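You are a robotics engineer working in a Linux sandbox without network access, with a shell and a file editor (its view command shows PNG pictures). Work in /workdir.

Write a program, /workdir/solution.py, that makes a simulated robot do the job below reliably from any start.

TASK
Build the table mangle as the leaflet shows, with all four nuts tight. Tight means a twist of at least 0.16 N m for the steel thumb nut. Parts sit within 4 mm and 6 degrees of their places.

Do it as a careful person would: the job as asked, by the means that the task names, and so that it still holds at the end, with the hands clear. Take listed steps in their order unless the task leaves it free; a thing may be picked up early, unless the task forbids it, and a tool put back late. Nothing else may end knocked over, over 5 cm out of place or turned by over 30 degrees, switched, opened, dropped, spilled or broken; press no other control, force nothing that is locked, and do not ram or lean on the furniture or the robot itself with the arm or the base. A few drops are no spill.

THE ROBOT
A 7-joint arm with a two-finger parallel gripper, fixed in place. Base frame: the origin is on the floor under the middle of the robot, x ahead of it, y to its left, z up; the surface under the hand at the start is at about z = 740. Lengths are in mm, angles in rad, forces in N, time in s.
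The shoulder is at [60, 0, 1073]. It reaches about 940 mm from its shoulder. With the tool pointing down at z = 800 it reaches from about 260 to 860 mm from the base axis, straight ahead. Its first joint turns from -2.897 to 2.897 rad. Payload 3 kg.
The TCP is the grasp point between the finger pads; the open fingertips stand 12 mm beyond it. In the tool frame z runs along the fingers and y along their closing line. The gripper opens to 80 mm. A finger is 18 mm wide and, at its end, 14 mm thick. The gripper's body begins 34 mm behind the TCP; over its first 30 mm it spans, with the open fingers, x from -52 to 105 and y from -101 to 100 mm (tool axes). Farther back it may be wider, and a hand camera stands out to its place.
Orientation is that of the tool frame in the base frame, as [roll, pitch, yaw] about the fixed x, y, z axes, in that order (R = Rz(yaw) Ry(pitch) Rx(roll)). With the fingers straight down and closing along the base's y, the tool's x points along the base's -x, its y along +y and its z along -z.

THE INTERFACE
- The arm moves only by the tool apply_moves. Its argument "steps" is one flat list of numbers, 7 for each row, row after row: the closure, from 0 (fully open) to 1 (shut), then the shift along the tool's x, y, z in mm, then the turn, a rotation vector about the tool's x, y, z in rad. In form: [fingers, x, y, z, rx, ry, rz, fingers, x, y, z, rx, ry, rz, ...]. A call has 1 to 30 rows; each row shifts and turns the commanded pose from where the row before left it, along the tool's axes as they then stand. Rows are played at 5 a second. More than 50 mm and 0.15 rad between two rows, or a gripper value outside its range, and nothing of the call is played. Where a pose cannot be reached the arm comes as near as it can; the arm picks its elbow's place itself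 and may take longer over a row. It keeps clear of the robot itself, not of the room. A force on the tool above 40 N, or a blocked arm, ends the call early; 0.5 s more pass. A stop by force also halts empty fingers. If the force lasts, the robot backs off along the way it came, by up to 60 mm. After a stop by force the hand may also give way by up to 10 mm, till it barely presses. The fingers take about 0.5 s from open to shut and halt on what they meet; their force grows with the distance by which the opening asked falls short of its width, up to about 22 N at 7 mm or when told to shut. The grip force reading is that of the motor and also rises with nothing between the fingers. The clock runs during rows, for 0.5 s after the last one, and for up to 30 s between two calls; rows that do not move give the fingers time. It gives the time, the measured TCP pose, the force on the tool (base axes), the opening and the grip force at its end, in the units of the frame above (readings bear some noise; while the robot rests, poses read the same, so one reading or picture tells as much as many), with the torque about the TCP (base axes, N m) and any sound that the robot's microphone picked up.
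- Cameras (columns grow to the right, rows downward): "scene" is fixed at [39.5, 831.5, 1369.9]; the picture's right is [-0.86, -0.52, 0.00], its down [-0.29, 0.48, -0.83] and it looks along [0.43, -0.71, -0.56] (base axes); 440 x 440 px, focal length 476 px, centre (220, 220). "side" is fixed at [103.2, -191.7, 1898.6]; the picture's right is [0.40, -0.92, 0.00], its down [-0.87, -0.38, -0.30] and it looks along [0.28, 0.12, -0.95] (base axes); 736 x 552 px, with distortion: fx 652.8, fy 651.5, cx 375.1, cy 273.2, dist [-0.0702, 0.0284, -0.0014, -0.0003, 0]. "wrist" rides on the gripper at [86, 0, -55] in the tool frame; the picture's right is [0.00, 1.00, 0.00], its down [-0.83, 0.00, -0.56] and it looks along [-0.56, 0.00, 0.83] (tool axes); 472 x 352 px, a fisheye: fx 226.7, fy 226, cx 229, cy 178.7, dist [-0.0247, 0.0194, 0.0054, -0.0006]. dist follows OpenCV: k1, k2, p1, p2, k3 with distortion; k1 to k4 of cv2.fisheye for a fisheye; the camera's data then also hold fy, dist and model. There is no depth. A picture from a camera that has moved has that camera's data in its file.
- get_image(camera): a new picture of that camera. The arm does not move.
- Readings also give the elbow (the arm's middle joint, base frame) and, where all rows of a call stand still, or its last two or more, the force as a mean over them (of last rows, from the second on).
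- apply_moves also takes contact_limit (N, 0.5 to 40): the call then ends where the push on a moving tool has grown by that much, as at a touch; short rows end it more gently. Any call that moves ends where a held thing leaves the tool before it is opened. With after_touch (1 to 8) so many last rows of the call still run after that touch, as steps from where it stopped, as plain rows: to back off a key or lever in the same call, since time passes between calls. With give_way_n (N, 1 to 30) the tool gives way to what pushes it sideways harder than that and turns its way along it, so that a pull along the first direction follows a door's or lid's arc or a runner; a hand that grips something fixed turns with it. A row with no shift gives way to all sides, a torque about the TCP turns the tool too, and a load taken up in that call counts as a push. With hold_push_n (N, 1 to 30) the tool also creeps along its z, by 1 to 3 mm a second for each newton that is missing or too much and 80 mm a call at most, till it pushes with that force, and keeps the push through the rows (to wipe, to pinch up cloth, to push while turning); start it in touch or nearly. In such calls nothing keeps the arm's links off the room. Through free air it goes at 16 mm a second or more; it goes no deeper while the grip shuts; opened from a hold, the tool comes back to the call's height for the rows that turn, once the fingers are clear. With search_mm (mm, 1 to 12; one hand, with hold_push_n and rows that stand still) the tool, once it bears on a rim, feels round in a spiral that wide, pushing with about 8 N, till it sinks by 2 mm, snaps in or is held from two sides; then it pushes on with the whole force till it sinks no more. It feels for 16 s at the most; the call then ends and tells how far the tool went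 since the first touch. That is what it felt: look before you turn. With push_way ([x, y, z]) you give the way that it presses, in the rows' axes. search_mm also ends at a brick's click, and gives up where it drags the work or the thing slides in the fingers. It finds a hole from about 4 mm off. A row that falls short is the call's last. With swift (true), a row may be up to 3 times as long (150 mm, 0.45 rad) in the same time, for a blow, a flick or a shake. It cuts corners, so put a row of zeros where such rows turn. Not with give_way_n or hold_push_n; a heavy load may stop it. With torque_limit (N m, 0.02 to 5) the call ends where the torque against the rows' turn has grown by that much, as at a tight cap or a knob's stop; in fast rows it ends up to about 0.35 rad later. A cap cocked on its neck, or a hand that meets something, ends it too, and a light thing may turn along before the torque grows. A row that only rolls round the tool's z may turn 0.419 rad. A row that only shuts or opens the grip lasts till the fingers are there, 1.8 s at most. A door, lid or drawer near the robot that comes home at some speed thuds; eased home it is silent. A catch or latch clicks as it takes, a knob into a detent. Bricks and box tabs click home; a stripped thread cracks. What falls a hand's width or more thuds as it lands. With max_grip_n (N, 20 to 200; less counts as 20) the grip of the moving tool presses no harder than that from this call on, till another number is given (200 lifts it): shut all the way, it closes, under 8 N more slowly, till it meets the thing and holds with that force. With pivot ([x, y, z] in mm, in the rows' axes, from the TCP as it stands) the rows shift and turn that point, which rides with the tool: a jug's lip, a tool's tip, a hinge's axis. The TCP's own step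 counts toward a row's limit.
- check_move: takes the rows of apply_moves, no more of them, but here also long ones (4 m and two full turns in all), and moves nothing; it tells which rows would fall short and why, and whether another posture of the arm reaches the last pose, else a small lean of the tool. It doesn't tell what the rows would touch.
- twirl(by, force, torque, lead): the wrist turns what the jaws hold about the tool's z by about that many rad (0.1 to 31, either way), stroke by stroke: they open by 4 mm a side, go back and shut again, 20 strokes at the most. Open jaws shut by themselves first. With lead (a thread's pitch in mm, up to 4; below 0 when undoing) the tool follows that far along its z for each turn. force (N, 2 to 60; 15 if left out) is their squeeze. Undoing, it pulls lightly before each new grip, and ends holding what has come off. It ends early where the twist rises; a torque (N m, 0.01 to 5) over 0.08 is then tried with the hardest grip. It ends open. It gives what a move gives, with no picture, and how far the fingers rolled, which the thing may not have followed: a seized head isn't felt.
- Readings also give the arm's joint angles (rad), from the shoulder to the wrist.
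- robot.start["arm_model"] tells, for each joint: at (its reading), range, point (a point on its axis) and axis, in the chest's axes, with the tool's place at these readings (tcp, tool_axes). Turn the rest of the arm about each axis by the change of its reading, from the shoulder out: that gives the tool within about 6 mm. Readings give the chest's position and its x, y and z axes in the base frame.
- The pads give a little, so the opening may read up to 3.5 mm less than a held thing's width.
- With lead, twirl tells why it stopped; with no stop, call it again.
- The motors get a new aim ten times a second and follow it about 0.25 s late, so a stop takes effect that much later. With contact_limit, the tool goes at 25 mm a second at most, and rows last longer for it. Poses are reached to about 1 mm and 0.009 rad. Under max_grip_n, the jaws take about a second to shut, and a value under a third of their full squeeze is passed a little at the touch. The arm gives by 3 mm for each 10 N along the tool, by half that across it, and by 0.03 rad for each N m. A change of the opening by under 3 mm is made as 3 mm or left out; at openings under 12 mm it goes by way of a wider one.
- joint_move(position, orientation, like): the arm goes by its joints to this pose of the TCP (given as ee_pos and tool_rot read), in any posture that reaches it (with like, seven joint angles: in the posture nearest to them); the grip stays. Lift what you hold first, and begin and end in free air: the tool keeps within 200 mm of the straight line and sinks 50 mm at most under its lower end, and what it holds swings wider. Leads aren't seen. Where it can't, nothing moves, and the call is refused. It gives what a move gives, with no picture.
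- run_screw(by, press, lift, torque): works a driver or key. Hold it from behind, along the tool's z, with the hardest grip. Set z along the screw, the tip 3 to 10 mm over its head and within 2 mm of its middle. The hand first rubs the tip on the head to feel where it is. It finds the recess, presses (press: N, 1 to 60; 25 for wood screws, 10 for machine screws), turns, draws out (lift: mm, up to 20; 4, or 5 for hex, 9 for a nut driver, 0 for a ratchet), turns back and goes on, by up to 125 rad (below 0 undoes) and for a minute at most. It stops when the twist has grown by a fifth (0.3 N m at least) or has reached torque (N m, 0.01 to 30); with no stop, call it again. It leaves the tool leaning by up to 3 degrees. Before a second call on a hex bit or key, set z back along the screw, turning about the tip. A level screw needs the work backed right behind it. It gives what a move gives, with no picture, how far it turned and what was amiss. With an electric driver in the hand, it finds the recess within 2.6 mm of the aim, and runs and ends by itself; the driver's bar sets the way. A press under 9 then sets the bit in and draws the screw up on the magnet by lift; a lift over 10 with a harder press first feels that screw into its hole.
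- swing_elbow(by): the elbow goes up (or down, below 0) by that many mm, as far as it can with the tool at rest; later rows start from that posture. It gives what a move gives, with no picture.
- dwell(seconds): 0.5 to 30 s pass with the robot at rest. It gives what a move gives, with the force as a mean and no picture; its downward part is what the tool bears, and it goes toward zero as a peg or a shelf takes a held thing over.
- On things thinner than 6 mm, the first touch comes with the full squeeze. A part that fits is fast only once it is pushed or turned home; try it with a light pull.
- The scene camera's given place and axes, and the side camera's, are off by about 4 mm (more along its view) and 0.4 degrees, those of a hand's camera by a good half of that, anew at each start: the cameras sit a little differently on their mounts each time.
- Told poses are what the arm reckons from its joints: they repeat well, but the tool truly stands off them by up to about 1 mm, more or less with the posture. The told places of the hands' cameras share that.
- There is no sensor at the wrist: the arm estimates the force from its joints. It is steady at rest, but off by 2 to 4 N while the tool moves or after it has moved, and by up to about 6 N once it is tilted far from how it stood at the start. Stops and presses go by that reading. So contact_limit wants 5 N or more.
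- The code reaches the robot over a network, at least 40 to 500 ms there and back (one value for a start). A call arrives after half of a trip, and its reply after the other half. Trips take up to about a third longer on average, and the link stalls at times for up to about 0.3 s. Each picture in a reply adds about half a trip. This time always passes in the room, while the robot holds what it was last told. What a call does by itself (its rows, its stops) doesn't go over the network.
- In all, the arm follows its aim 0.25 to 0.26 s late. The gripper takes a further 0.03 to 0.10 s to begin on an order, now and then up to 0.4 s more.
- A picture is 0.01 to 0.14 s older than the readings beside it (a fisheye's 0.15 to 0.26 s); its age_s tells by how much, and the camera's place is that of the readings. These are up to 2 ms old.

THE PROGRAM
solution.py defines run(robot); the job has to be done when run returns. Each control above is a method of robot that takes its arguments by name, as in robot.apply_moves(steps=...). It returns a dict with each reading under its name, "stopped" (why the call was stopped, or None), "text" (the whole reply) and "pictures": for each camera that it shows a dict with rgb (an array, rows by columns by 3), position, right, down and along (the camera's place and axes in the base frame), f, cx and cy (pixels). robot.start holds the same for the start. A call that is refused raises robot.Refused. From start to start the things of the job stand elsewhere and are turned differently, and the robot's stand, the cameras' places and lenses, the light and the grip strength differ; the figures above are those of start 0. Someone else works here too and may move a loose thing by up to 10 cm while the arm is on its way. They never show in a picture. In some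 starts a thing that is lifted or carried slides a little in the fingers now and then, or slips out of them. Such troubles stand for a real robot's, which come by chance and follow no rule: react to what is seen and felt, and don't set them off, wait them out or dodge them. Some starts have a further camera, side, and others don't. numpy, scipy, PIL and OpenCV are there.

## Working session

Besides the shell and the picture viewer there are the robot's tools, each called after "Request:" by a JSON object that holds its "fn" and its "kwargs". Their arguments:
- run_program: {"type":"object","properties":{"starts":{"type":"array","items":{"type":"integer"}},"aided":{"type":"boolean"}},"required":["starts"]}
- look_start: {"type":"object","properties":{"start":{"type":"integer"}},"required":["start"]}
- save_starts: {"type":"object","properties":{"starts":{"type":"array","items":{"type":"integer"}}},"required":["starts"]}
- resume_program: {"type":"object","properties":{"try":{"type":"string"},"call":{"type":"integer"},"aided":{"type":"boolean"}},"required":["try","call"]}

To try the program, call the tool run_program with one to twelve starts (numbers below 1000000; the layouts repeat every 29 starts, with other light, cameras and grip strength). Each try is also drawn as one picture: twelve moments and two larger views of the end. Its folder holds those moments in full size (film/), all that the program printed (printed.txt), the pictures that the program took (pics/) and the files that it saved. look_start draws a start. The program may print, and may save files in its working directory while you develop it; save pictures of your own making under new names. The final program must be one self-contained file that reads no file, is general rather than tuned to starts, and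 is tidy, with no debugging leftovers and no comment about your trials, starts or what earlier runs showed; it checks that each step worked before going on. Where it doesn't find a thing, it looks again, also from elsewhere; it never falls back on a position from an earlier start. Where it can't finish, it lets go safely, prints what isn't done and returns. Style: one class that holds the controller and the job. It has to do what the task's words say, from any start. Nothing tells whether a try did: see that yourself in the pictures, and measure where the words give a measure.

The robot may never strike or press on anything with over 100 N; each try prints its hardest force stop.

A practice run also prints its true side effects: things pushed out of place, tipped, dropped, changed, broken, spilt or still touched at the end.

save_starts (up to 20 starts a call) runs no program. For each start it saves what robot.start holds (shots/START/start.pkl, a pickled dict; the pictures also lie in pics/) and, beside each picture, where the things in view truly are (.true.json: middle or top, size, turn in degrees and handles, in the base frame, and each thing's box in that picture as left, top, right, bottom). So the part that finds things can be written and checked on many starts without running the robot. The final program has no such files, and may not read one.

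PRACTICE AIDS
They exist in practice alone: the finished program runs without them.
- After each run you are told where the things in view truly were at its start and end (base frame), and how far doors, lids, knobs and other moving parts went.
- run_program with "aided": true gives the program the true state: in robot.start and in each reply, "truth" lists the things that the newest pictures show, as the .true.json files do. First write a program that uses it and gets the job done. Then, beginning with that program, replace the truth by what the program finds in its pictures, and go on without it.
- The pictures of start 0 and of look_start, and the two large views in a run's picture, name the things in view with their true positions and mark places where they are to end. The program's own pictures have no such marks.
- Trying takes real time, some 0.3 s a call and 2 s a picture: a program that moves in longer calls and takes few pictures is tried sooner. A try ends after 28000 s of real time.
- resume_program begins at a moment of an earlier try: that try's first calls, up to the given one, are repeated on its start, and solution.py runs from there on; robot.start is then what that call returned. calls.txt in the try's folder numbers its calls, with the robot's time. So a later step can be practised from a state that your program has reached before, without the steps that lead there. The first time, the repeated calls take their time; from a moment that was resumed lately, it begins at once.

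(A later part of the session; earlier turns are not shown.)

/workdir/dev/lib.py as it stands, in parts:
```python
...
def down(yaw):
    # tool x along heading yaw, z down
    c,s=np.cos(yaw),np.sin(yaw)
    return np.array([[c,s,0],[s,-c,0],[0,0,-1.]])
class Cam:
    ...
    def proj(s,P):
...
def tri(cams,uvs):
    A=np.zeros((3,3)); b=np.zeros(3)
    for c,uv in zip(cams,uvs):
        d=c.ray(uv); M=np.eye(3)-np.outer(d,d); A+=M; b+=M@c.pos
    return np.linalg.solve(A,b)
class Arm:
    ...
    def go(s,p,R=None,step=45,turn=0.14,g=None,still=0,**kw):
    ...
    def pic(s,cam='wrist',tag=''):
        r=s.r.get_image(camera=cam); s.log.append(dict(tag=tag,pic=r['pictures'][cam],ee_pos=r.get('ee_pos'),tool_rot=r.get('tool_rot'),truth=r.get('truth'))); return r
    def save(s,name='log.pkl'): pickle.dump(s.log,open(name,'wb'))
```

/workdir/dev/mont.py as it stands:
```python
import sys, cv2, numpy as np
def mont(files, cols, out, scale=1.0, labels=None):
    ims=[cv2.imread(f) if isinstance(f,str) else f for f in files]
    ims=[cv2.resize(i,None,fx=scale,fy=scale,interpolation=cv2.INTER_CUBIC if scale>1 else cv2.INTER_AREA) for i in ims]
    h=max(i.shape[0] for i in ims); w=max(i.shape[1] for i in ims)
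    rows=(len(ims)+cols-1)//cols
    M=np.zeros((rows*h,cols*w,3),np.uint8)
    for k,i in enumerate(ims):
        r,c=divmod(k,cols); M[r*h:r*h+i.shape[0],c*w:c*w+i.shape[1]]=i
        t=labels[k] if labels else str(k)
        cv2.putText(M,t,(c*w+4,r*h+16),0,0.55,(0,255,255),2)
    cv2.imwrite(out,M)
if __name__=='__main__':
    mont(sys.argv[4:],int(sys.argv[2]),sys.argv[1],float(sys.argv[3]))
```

View /workdir/view/l1.png

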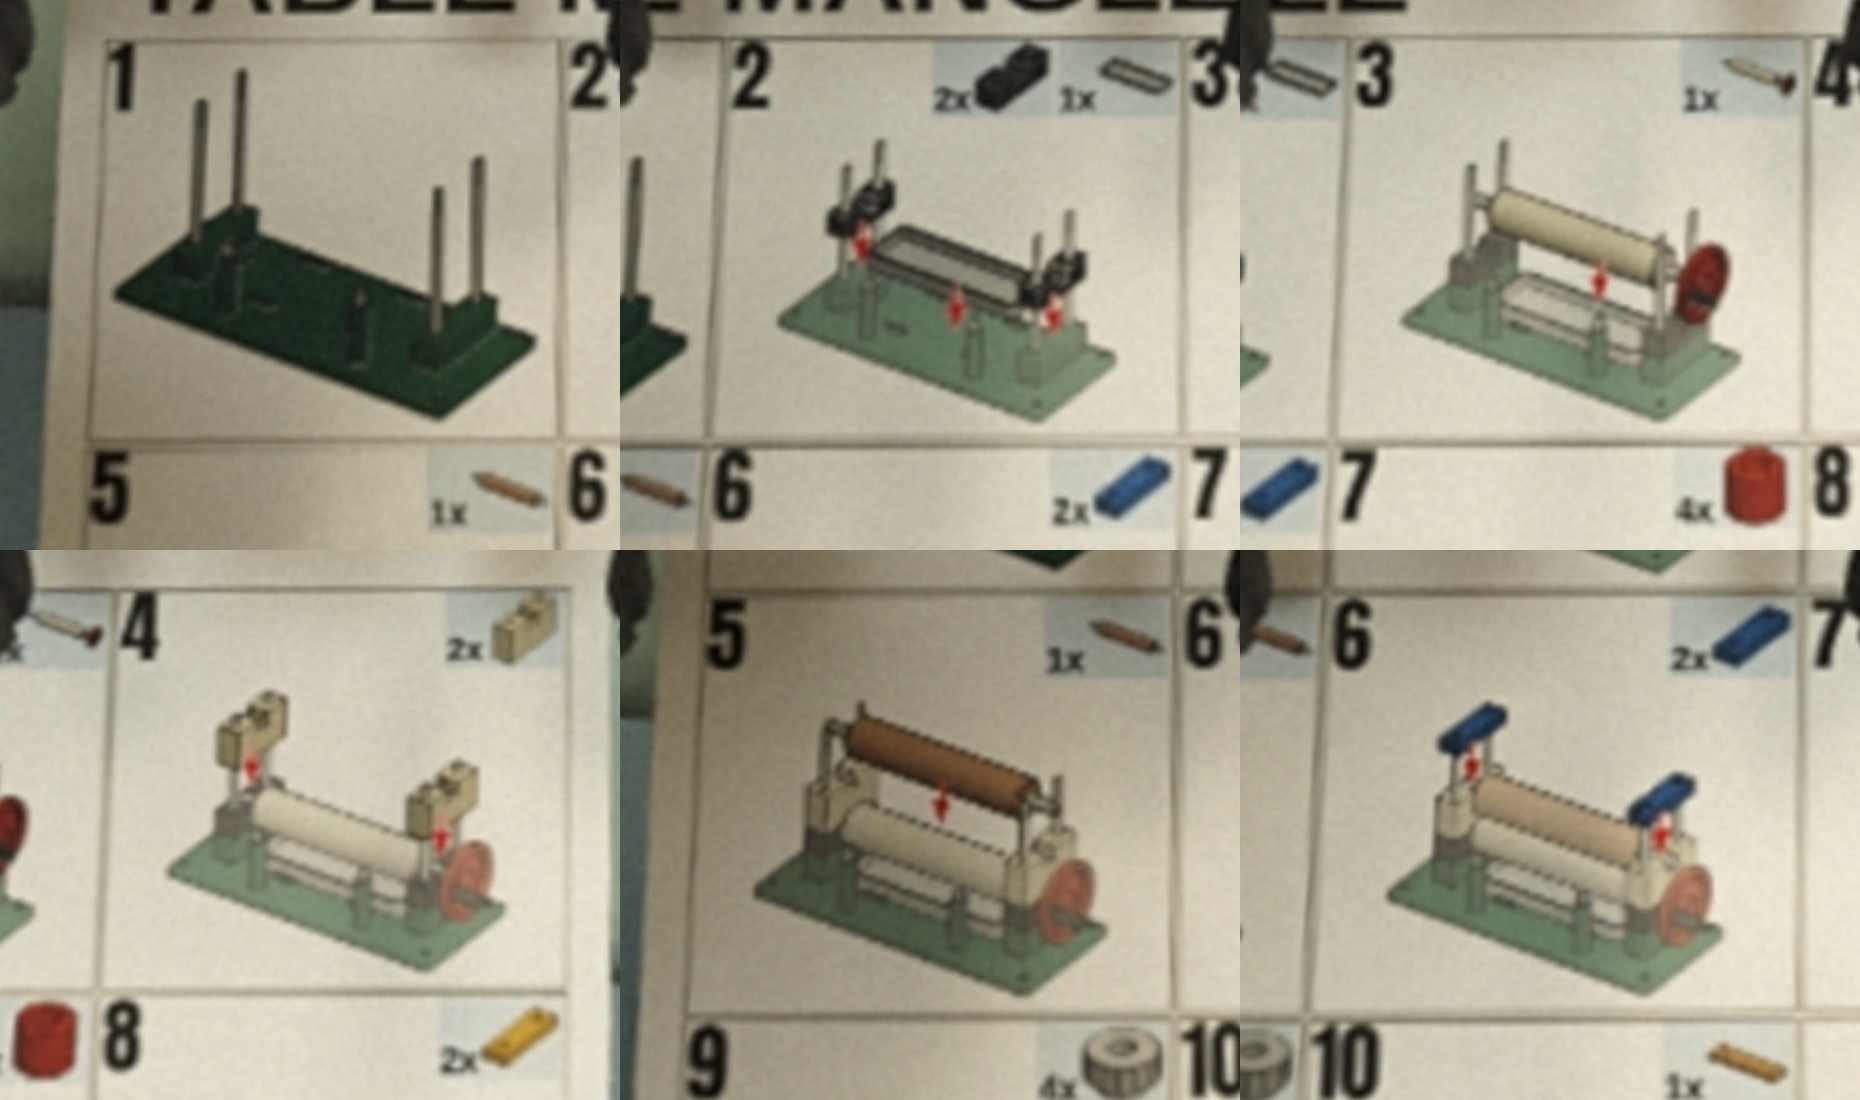

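View /workdir/view/l2.png

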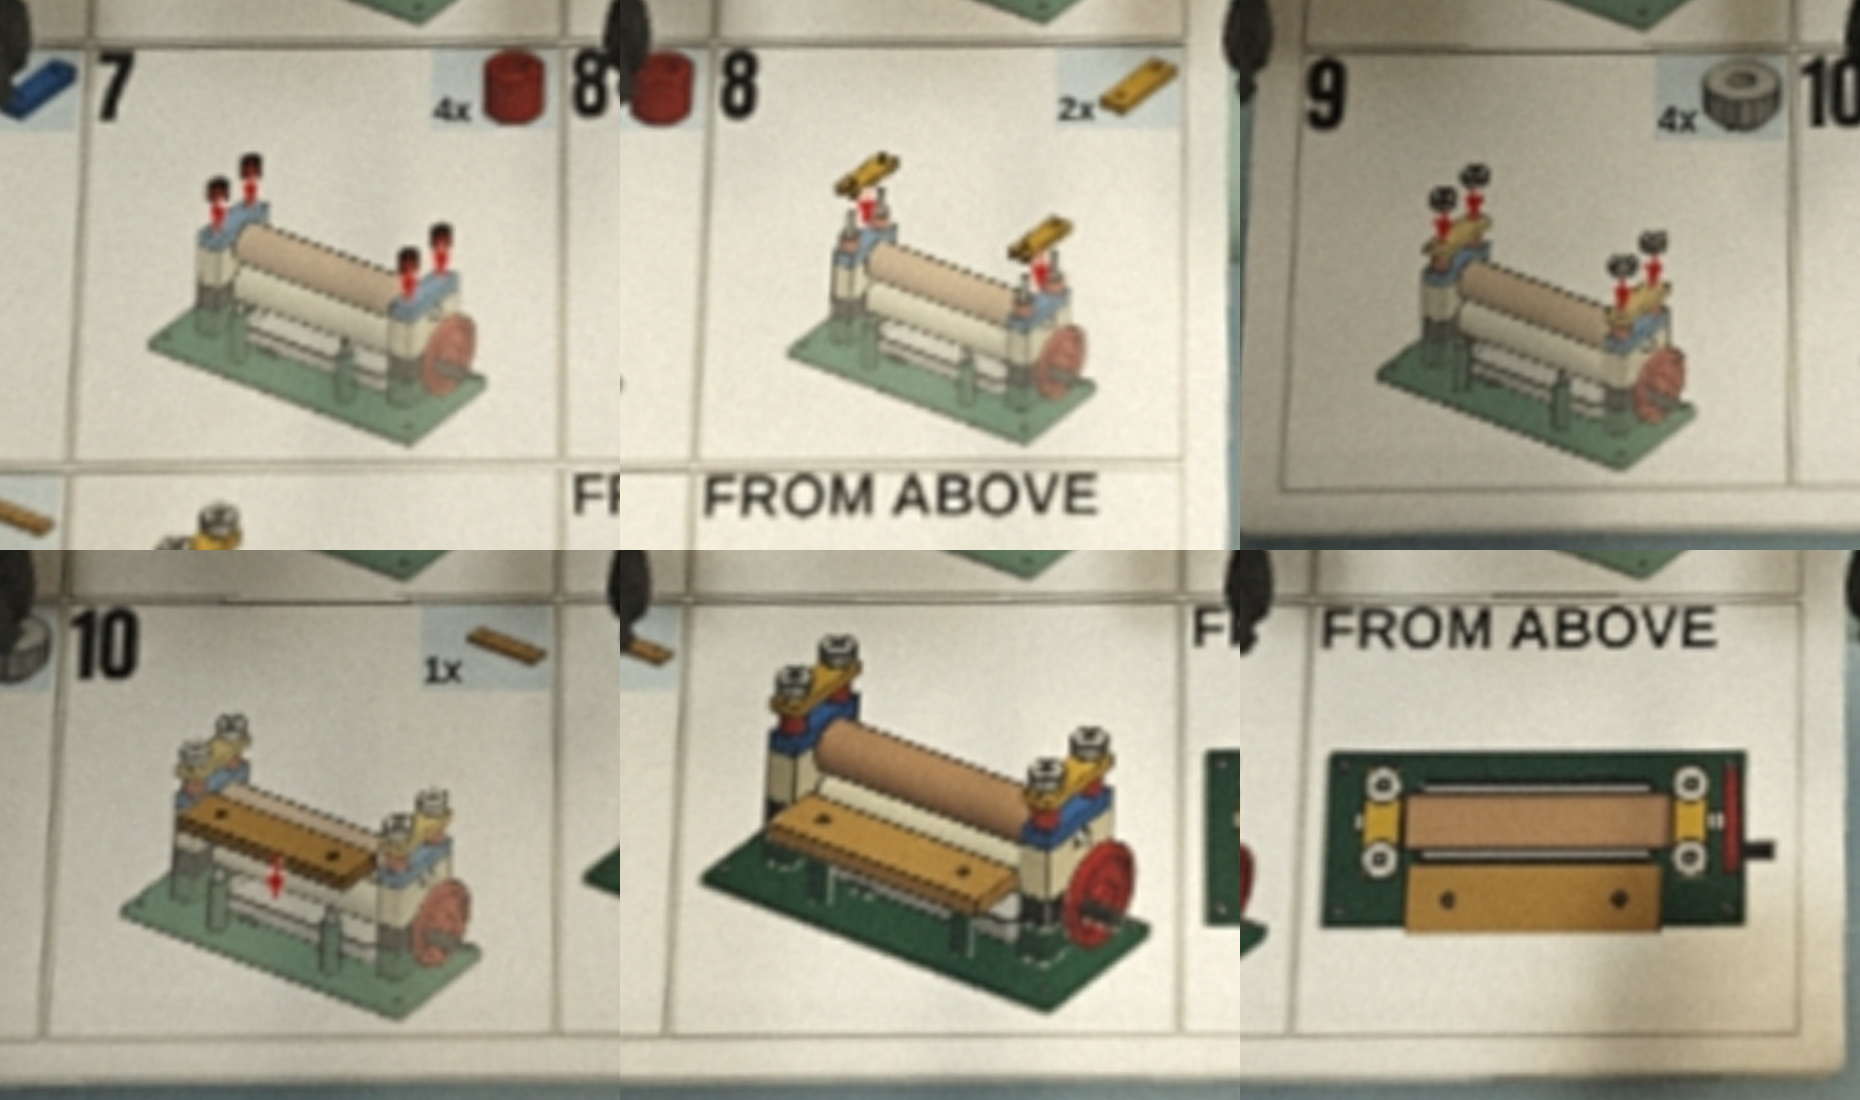

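```bash
cd /workdir
cat > solution.py <<'E'
import sys; sys.path.insert(0,'/workdir/dev')
from lib import *
def run(robot):
    a=Arm(robot)
    def look(t,dist,yaw,pitch,tag):
        R=down(np.radians(yaw))@Rot.from_rotvec([0,-np.radians(pitch),0]).as_matrix()
        al=R@np.array([-.56,0,.83])
        cam=np.array(t)-al*dist
        p=cam-R@np.array([86,0,-55.])
        if p[2]<990 or a.p[2]<990:
            a.go([a.p[0],a.p[1],max(990,a.p[2])]); a.go([p[0],p[1],max(990,p[2])],R)
        r=a.go(p,R,still=2)
        print(tag,r['stopped'],r['ee_pos'],p,r['joint angles'])
        a.pic(tag=tag)
    look([480,0,740],330,180,-30,'base top')
    look([480,110,860],160,180,0,'left rods')
    look([480,0,860],160,180,0,'mid rods')
    look([480,-110,860],160,180,0,'right rods')
    look([480,-110,860],160,120,0,'right rods2')
    look([480,110,860],160,240,0,'left rods2')
    look([460,0,770],160,180,0,'pegs')
    look([490,-330,780],260,180,-30,'rollers')
    look([490,-330,780],200,90,0,'rollers2')
    look([330,-500,750],200,180,0,'nuts')
    look([365,-122,750],150,180,0,'board')
    look([300,116,750],170,180,-20,'pan')
    look([400,330,750],170,180,0,'cream')
    look([490,330,750],140,180,0,'black')
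    look([420,240,750],130,180,0,'buffer')
    a.save()
E
```

```text
(no output)
```

Request:
{"fn": "run_program", "kwargs": {"starts": [0]}}

```text
start 0: the program ran to its end; ended at 93 s after 60 calls; force stops 0; side effects: none; picture: runs/004_start0/film.png
truly, at the start (base frame, mm): black bearing middle [589.0, 192.0, 752.0], turned -75.0 degrees; black bearing middle [492.0, 327.0, 752.0], turned -17.0 degrees; cream bearing middle [396.0, 352.0, 760.0], turned 100.0 degrees; cream bearing middle [290.0, 344.0, 760.0], turned 75.0 degrees; pressure pad middle [494.0, 507.0, 747.0], turned -97.0 degrees; pressure pad middle [579.0, 405.0, 747.0], turned -86.0 degrees; brass bridge middle [371.0, 447.0, 745.0], turned 117.0 degrees; brass bridge middle [360.0, 263.0, 745.0], turned -12.0 degrees; red buffer middle [421.0, 209.0, 749.0], turned 2.0 degrees; red buffer middle [423.0, 265.0, 749.0], turned -19.0 degrees; red buffer middle [376.0, 12.0, 749.0], turned 0.0 degrees; red buffer middle [297.0, 240.0, 749.0], turned -108.0 degrees; crank roller middle [506.0, -276.0, 784.0], turned -90.0 degrees; plain roller middle [484.0, -386.0, 784.0], turned -90.0 degrees; drip pan middle [299.0, 116.0, 749.0], turned -86.0 degrees; feed board middle [365.0, -122.0, 747.0], turned -84.0 degrees
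truly, at the end (base frame, mm): black bearing middle [589.0, 192.0, 752.0], turned -75.0 degrees; black bearing middle [492.0, 327.0, 752.0], turned -17.0 degrees; cream bearing middle [396.0, 352.0, 760.0], turned 100.0 degrees; cream bearing middle [290.0, 344.0, 760.0], turned 75.0 degrees; pressure pad middle [494.0, 507.0, 747.0], turned -97.0 degrees; pressure pad middle [579.0, 405.0, 747.0], turned -86.0 degrees; brass bridge middle [371.0, 447.0, 745.0], turned 117.0 degrees; brass bridge middle [360.0, 263.0, 745.0], turned -12.0 degrees; red buffer middle [421.0, 209.0, 749.0], turned 2.0 degrees; red buffer middle [423.0, 265.0, 749.0], turned -19.0 degrees; red buffer middle [376.0, 12.0, 749.0], turned 0.0 degrees; red buffer middle [297.0, 240.0, 749.0], turned -108.0 degrees; crank roller middle [506.0, -276.0, 784.0], turned -90.0 degrees; plain roller middle [484.0, -386.0, 784.0], turned -90.0 degrees; drip pan middle [299.0, 116.0, 749.0], turned -86.0 degrees; feed board middle [365.0, -122.0, 747.0], turned -84.0 degrees
base top None [503.6, -1.0, 978.9] [503.89  -0.   978.97] [0.344, 0.127, -0.353, 2.124, 0.035, 1.424, -0.033]
left rods None [476.7, 109.7, 937.8] [476.4 110.  937.8] [0.443, -0.129, -0.19, 2.606, -0.038, 0.665, 0.283]
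mid rods None [476.0, -0.8, 938.4] [476.4   0.  937.8] [0.36, -0.182, -0.374, 2.649, -0.106, 0.665, 0.073]
right rods None [476.4, -110.8, 938.2] [ 476.4 -110.   937.8] [0.246, -0.145, -0.517, 2.604, -0.115, 0.668, -0.178]
right rods2 None [478.2, -107.3, 937.8] [ 478.2  -106.88  937.8 ] [0.124, -0.134, -0.382, 2.602, -0.082, 0.667, 0.855]
left rods2 None [478.1, 106.2, 938.1] [478.2  106.88 937.8 ] [0.613, -0.134, -0.372, 2.602, -0.08, 0.668, -0.742]
pegs None [456.8, -0.8, 847.3] [456.4   0.  847.8] [0.384, 0.049, -0.374, 2.738, 0.054, 0.358, -0.04]
rollers None [518.8, -330.3, 949.2] [ 518.78 -330.    949.06] [0.016, 0.543, -0.646, 1.735, 0.019, 1.4, -0.639]
rollers2 None [489.5, -304.3, 890.4] [ 490. -304.  891.] [0.187, 0.316, -0.789, 2.293, 0.374, 0.654, 0.689]
nuts None [304.4, -500.1, 860.9] [ 304. -500.  861.] [-0.335, 0.496, -0.773, 2.173, 0.557, 0.675, -1.494]
board None [367.1, -122.1, 819.9] [ 367.  -122.   819.5] [0.194, 0.017, -0.559, 2.93, 0.052, 0.199, -0.415]
pan None [320.0, 115.4, 834.4] [320.8  116.   834.05] [0.384, -0.059, -0.01, 2.862, 0.201, 0.677, 0.195]
cream None [390.2, 329.9, 835.9] [390.8 330.  836.1] [0.511, 0.232, 0.251, 2.508, -0.147, 0.41, 0.888]
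black None [496.7, 330.2, 811.5] [497.6 330.  811.2] [0.456, 0.454, 0.178, 2.22, -0.171, 0.478, 0.766]
buffer None [432.1, 239.8, 802.8] [433.2 240.  802.9] [0.382, 0.281, 0.161, 2.573, -0.159, 0.293, 0.686]
```

```bash
cd /workdir; python3 - <<'E'
import sys; sys.path.insert(0,'/workdir/dev')
from lib import *
from mont import mont
L=pickle.load(open('runs/004_start0/log.pkl','rb'))
ims=[l['pic']['rgb'][...,::-1].copy() for l in L]; T=[f"{i} {l['tag']}" for i,l in enumerate(L)]
mont([ims[i] for i in (0,1,2,6)],2,'view/a.png',2,[T[i] for i in (0,1,2,6)])
mont([ims[i] for i in (7,8,9,10)],2,'view/b.png',2,[T[i] for i in (7,8,9,10)])
mont([ims[i] for i in (11,12,13,14)],2,'view/c.png',2,[T[i] for i in (11,12,13,14)])
E
```

```text
(no output)
```

View /workdir/view/a.png

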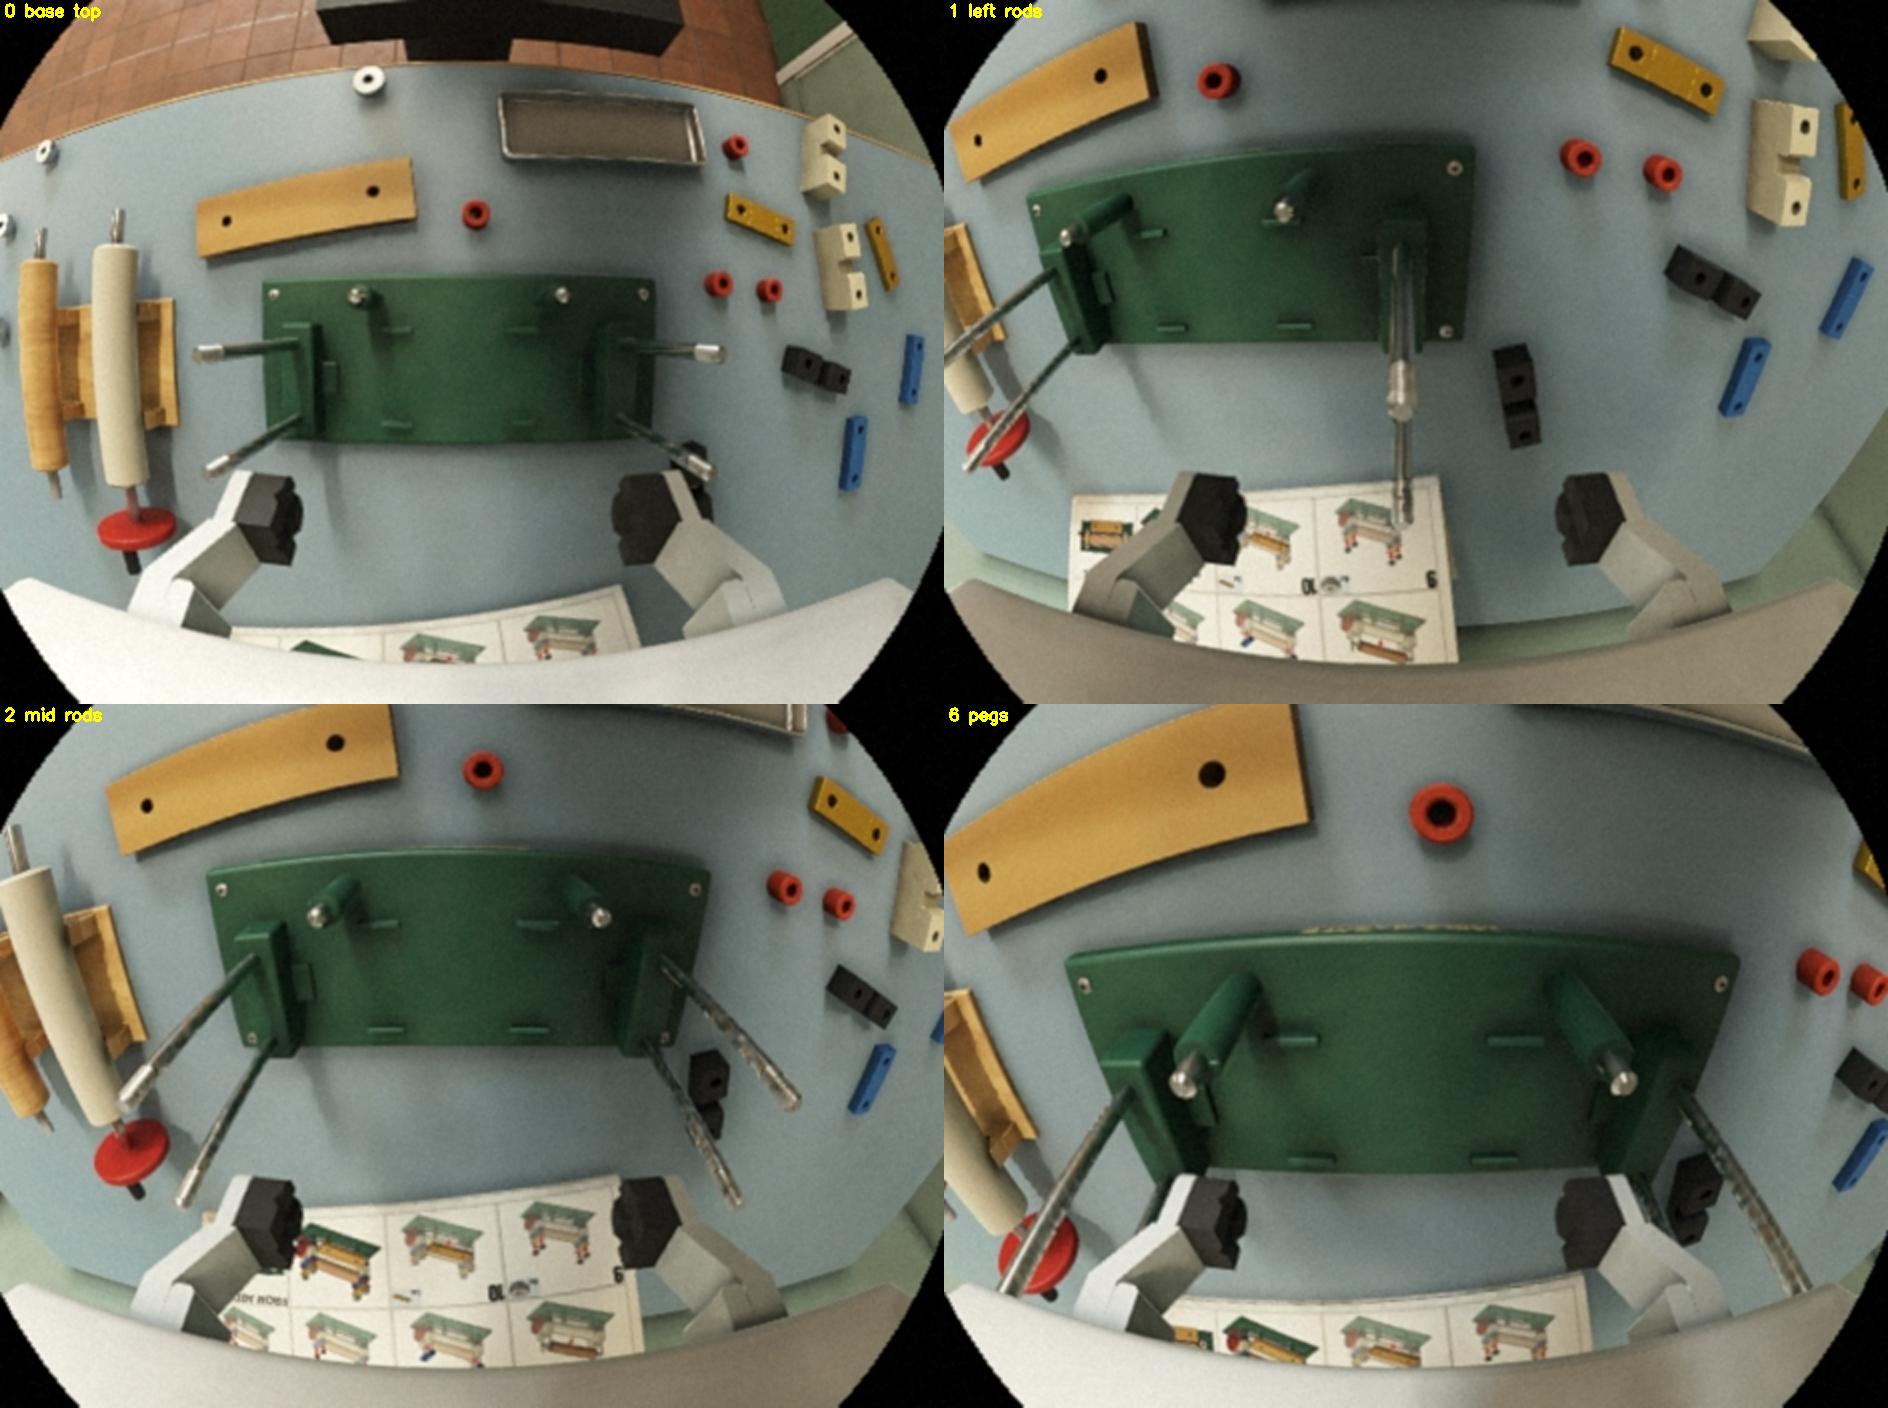

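View /workdir/view/b.png

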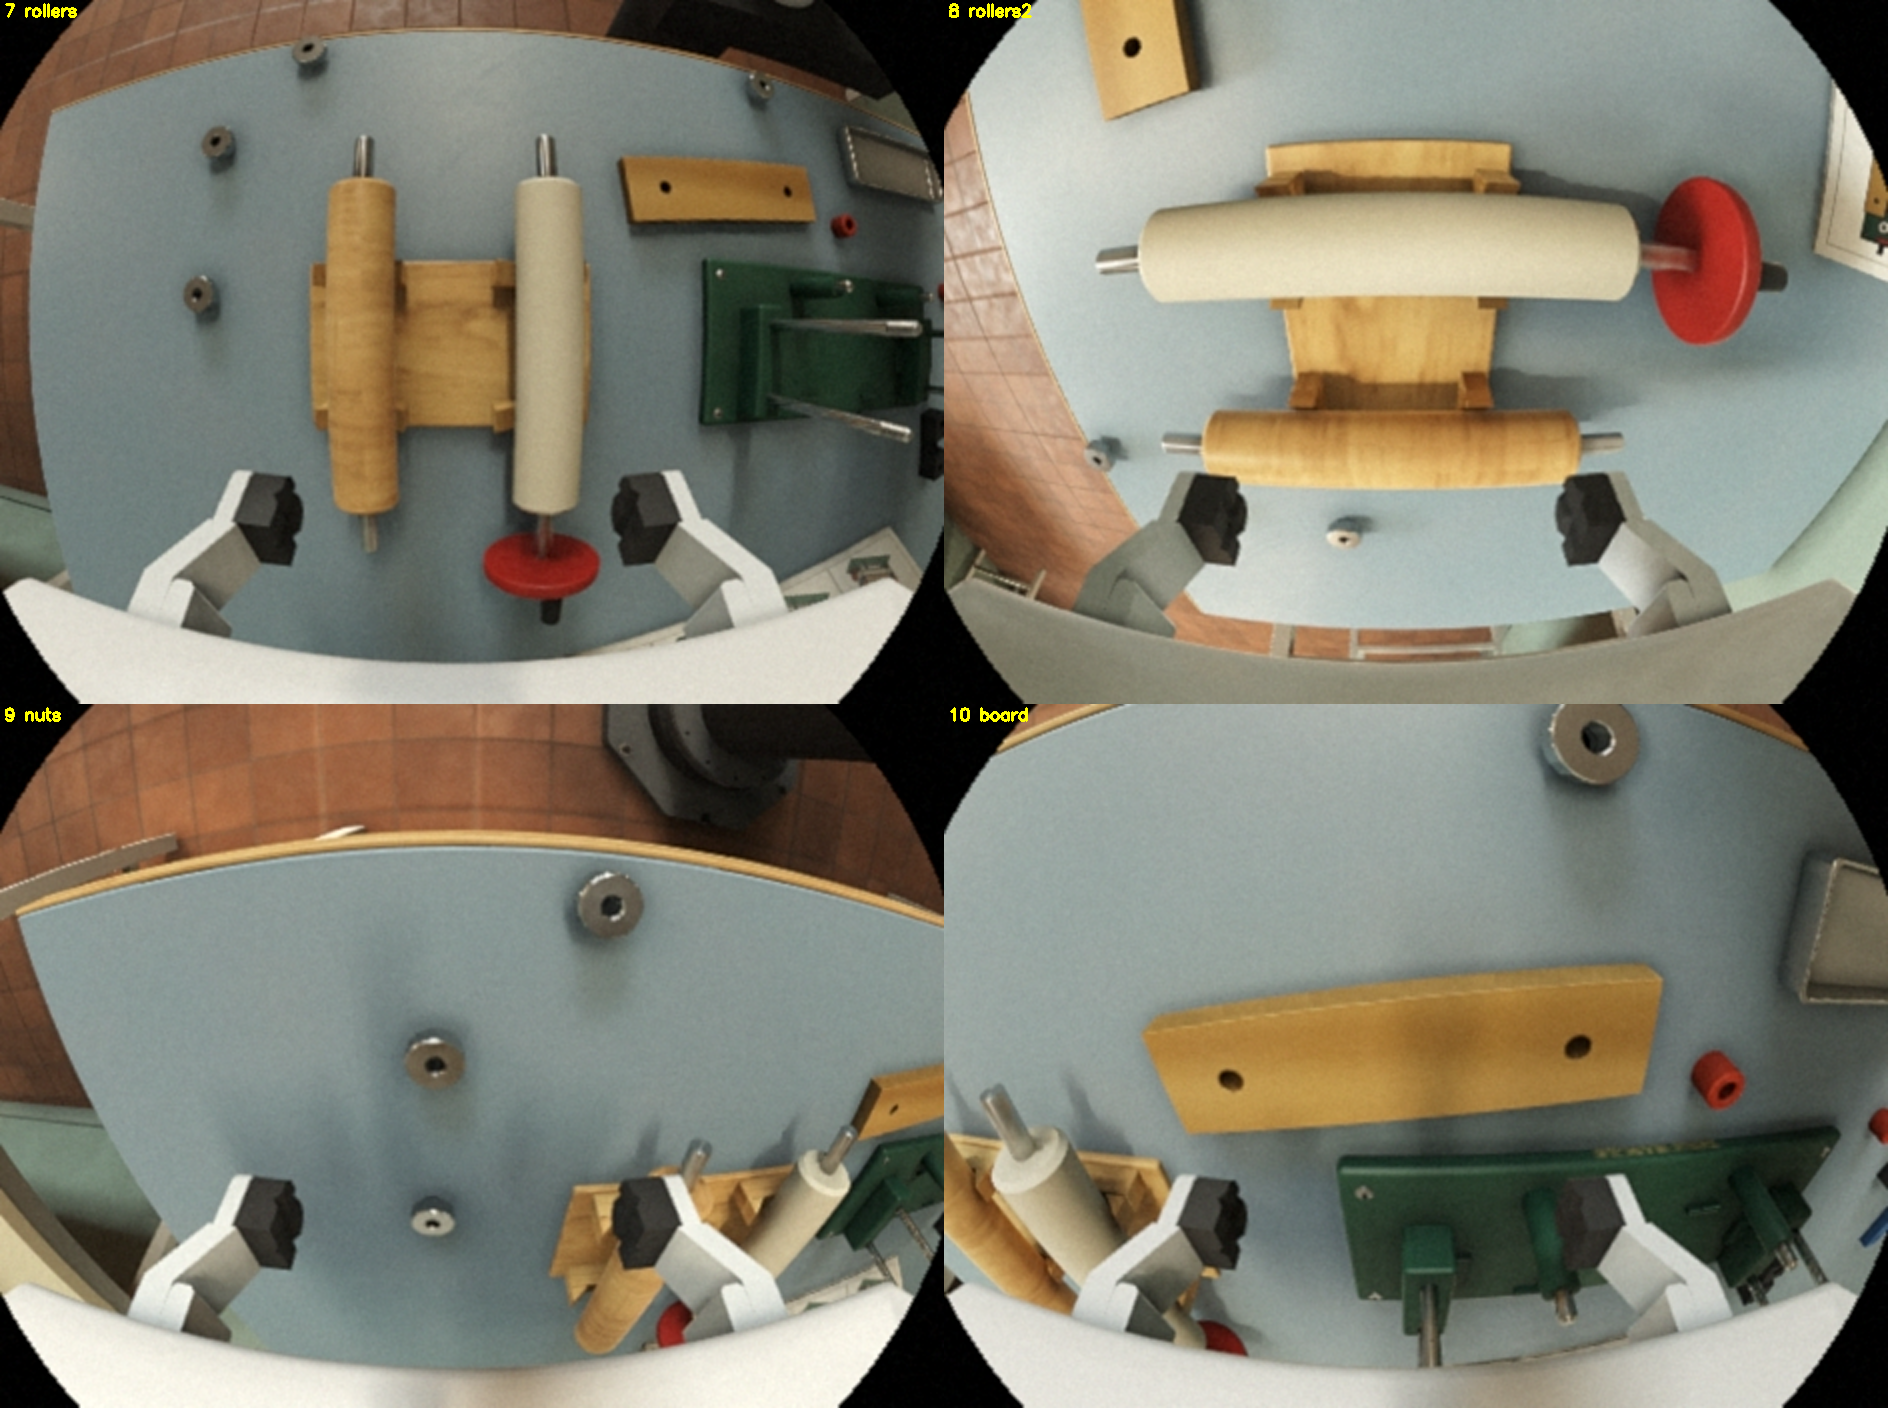

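View /workdir/view/c.png

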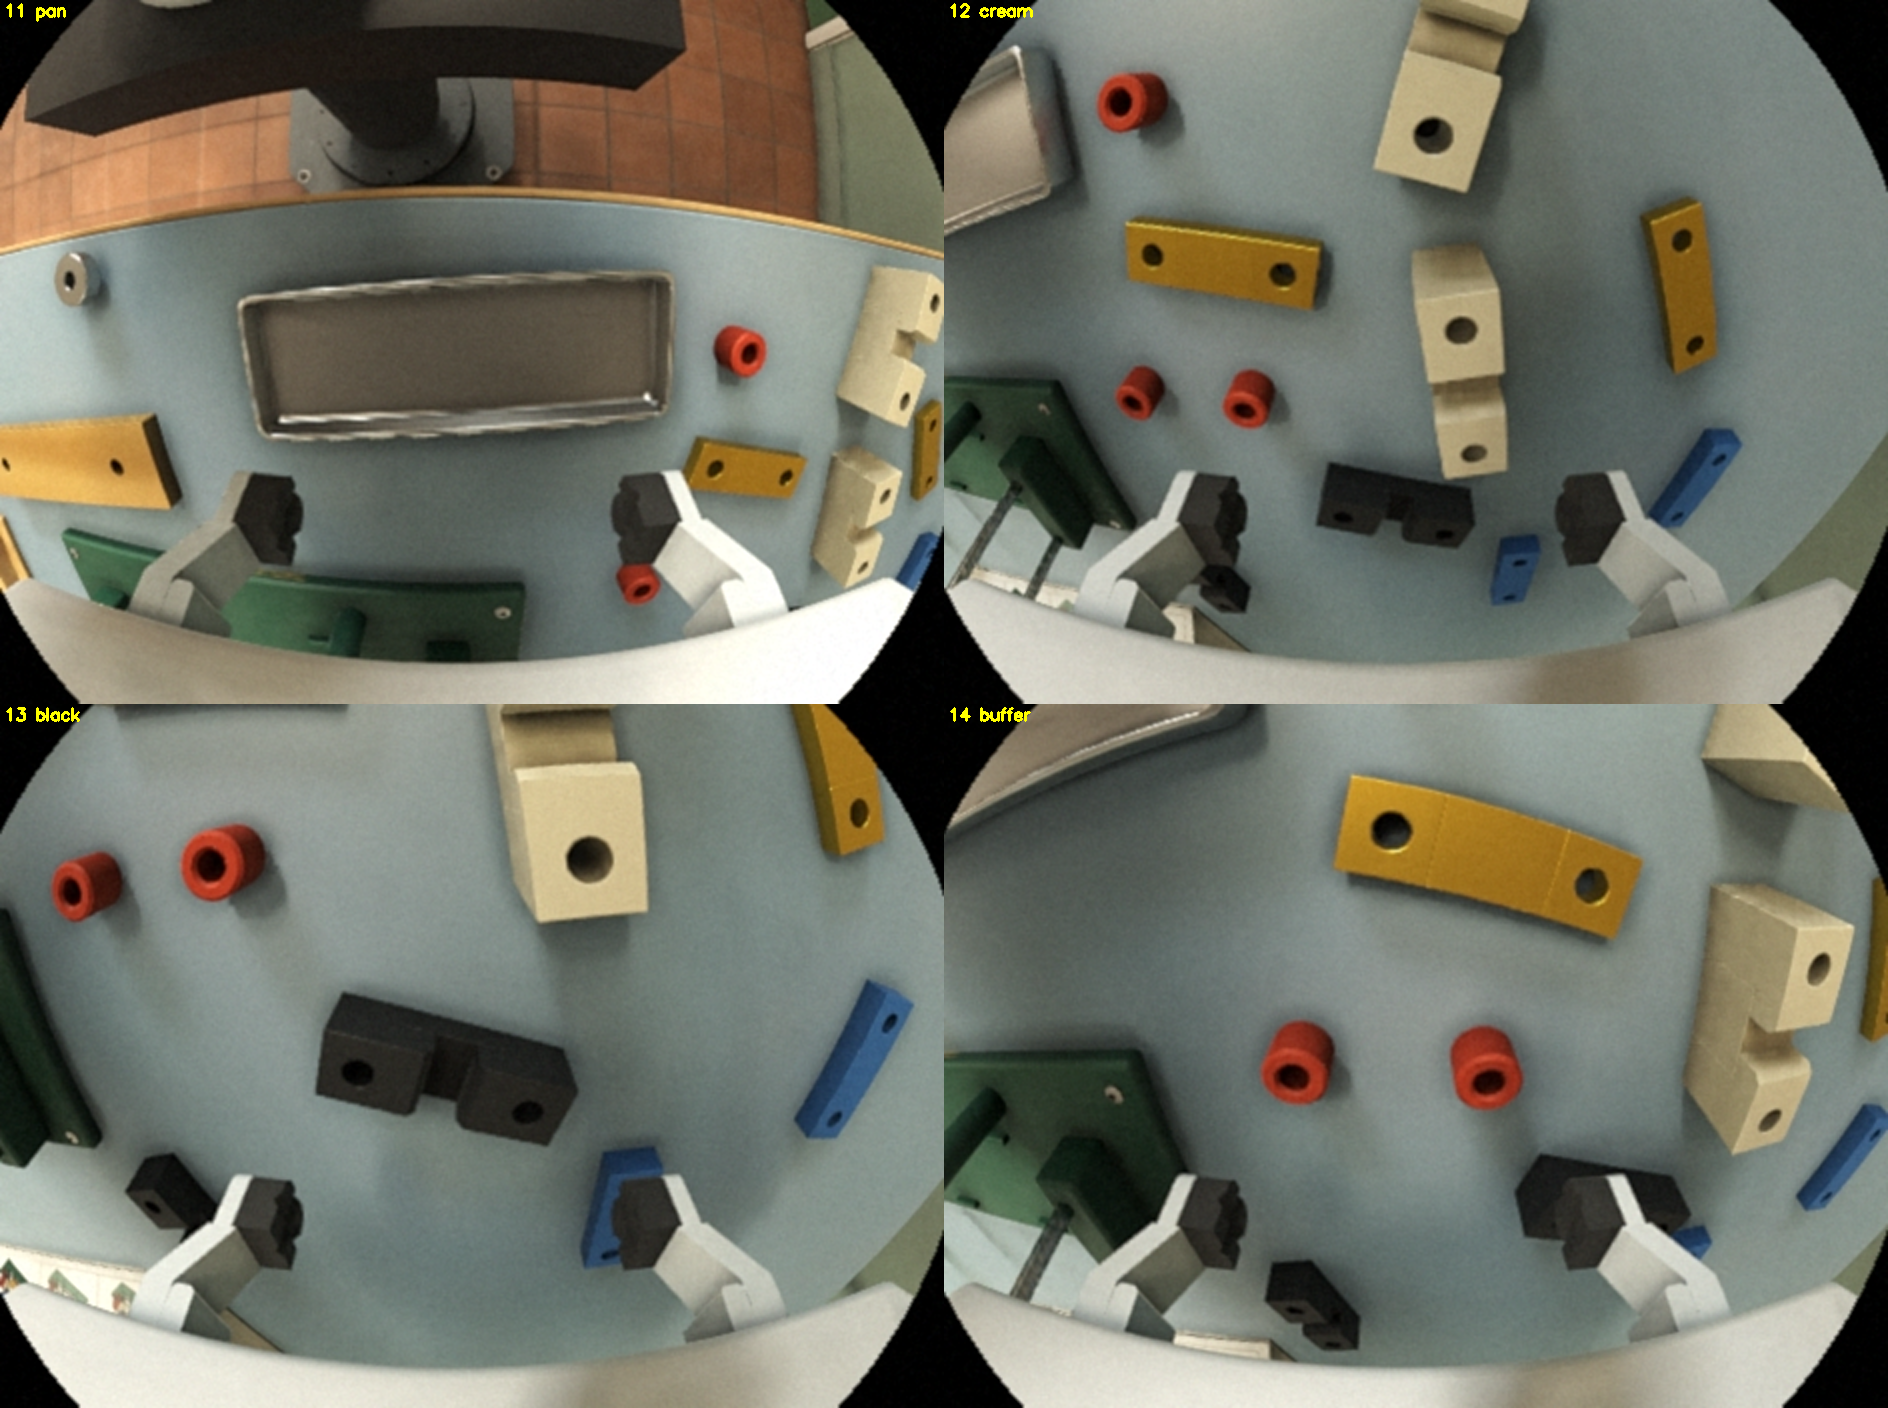

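```bash
cd /workdir; python3 - <<'E'
import sys; sys.path.insert(0,'/workdir/dev')
from lib import *
L=pickle.load(open('runs/004_start0/log.pkl','rb'))
C=[Cam(l['pic']) for l in L]
def P(x,y): return ((x%944+.5)/2-.5,(y%704+.5)/2-.5)
def T(name,*obs):
    cs=[C[i] for i,_,_ in obs]; uv=[P(x,y) for _,x,y in obs]; X=tri(cs,uv)
    print(name,X,[np.round(np.linalg.norm(c.proj(X)-u),1) for c,u in zip(cs,uv)])
T('screw FR',(0,274,294),(1,1036,210),(2,221,889),(6,1084,985),(7,719,272))
T('screw FL',(0,644,294),(1,1455,168),(2,695,889),(6,1721,984),(14,1114,1094))
T('screw BL',(1,1446,331),(13,72,1138))
T('screw BR',(2,251,1038),(7,718,412))
T('peg R',(0,355,295),(1,1067,238),(2,316,916),(6,1181,1084),(7,847,286))
T('peg L',(0,563,295),(1,1284,212),(2,601,916),(6,1625,1083))
T('rod FR tip',(0,196,355),(2,124,1102),(7,919,328))
T('rod BR tip',(0,207,472),(2,183,1202),(7,909,436),(1,967,467))
T('rod FL tip',(0,723,354),(2,794,1103),(1,1401,408))
T('rod BL tip',(0,712,474),(2,737,1200),(1,1403,521))
T('rod FR foot',(0,297,346),(2,254,958),(7,777,326),(6,1131,1092))
T('rod BR foot',(0,298,418),(2,272,1043),(7,771,399),(1,1077,342))
T('rod FL foot',(0,623,346),(2,663,959),(1,1400,248),(6,1679,1091))
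T('corner FR',(0,264,281),(2,208,874),(6,1068,964),(7,706,260))
T('corner FL',(0,654,280),(2,709,873),(6,1738,962),(1,1473,149))
T('corner BR',(7,703,422),(10,1346,1298))
T('guide FR',(0,396,330),(2,380,924),(6,1293,1040),(1,1151,233))
T('guide BR',(0,397,424),(2,386,1030),(6,1312,1159),(1,1171,328))
T('guide FL',(0,521,330),(2,538,924),(6,1516,1041))
T('guide BL',(2,529,1030),(6,1494,1159),(1,1294,326))
T('nut1',(7,215,141),(9,434,1065))
T('nut2',(7,198,294),(9,433,1223),(8,1344,540))
T('nut3',(0,369,80),(10,1597,738),(11,70,279))
T('board hole1',(0,226,220),(2,147,806),(10,1230,1080),(7,665,187))
T('board hole2',(0,373,191),(2,335,743),(10,1577,1046),(6,1212,774),(7,787,191))
T('bridge h1',(12,1152,255),(14,1391,831),(11,715,468),(1,1636,53))
T('bridge h2',(12,1282,274),(14,1591,886),(11,786,477),(1,1706,90))
T('crank end',(7,544,137),(8,1099,262),(0,119,211))
T('crank body0',(7,547,188),(8,1146,259))
T('plain end',(7,365,137),(8,1165,442),(0,41,230))
T('plain end2',(7,371,549),(8,1621,440))
T('handle',(7,551,618),(8,1782,278),(0,134,569))
E
```

```text
screw FR [ 432.78 -138.64  750.95] [np.float64(0.4), np.float64(1.1), np.float64(0.6), np.float64(1.5), np.float64(2.3)]
screw FL [432.78 138.37 751.61] [np.float64(0.6), np.float64(0.3), np.float64(0.5), np.float64(0.2), np.float64(1.3)]
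screw BL [535.67 138.15 751.47] [np.float64(0.7), np.float64(0.9)]
screw BR [ 533.52 -138.17  752.92] [np.float64(1.1), np.float64(1.0)]
peg R [439.94 -60.36 810.91] [np.float64(0.6), np.float64(1.7), np.float64(0.2), np.float64(1.8), np.float64(1.4)]
peg L [439.48  60.79 812.37] [np.float64(0.4), np.float64(1.1), np.float64(0.7), np.float64(0.5)]
rod FR tip [ 468.   -109.    903.37] [np.float64(0.7), np.float64(1.0), np.float64(0.8)]
rod BR tip [ 520.25 -108.48  902.04] [np.float64(1.3), np.float64(0.8), np.float64(0.2), np.float64(0.5)]
rod FL tip [467.67 110.29 903.59] [np.float64(0.7), np.float64(0.8), np.float64(0.1)]
rod BL tip [520.31 111.31 901.56] [np.float64(0.5), np.float64(1.2), np.float64(1.0)]
rod FR foot [ 468.96 -107.72  780.65] [np.float64(1.0), np.float64(1.0), np.float64(0.7), np.float64(1.2)]
rod BR foot [ 520.76 -108.85  781.04] [np.float64(1.0), np.float64(0.9), np.float64(1.2), np.float64(1.4)]
rod FL foot [469.08 110.05 780.15] [np.float64(0.6), np.float64(0.6), np.float64(0.8), np.float64(0.8)]
corner FR [ 422.78 -148.24  747.26] [np.float64(0.6), np.float64(0.7), np.float64(2.0), np.float64(1.3)]
corner FL [421.77 147.29 749.76] [np.float64(0.8), np.float64(0.3), np.float64(0.9), np.float64(0.6)]
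corner BR [ 538.25 -153.47  752.88] [np.float64(1.0), np.float64(1.2)]
guide FR [461.33 -42.6  754.67] [np.float64(1.0), np.float64(0.1), np.float64(0.7), np.float64(0.6)]
guide BR [527.95 -43.24 755.82] [np.float64(0.5), np.float64(0.5), np.float64(1.0), np.float64(0.4)]
guide FL [460.15  43.53 757.82] [np.float64(0.1), np.float64(0.2), np.float64(0.5)]
guide BL [528.62  43.99 754.96] [np.float64(0.2), np.float64(0.6), np.float64(0.3)]
nut1 [ 330.35 -510.28  754.59] [np.float64(0.1), np.float64(0.2)]
nut2 [ 446.4  -514.83  755.6 ] [np.float64(0.6), np.float64(0.4), np.float64(0.6)]
nut3 [260.97 -70.27 753.65] [np.float64(0.3), np.float64(0.5), np.float64(0.3)]
board hole1 [ 372.16 -182.59  752.57] [np.float64(0.4), np.float64(1.1), np.float64(1.0), np.float64(1.0)]
board hole2 [358.23 -62.45 752.1 ] [np.float64(0.1), np.float64(0.9), np.float64(0.8), np.float64(1.6), np.float64(1.2)]
bridge h1 [355.61 237.84 748.15] [np.float64(1.1), np.float64(1.0), np.float64(1.1), np.float64(0.4)]
bridge h2 [366.34 288.7  748.21] [np.float64(0.8), np.float64(1.0), np.float64(1.0), np.float64(0.5)]
crank end [ 356.44 -276.49  783.56] [np.float64(0.9), np.float64(1.9), np.float64(1.4)]
crank body0 [ 388.42 -276.29  789.51] [np.float64(2.9), np.float64(3.9)]
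plain end [ 358.04 -384.8   785.24] [np.float64(1.3), np.float64(0.9), np.float64(1.3)]
plain end2 [ 613.07 -384.71  781.99] [np.float64(0.2), np.float64(0.2)]
handle [ 654.16 -270.13  805.54] [np.float64(0.6), np.float64(1.3), np.float64(0.3)]
```

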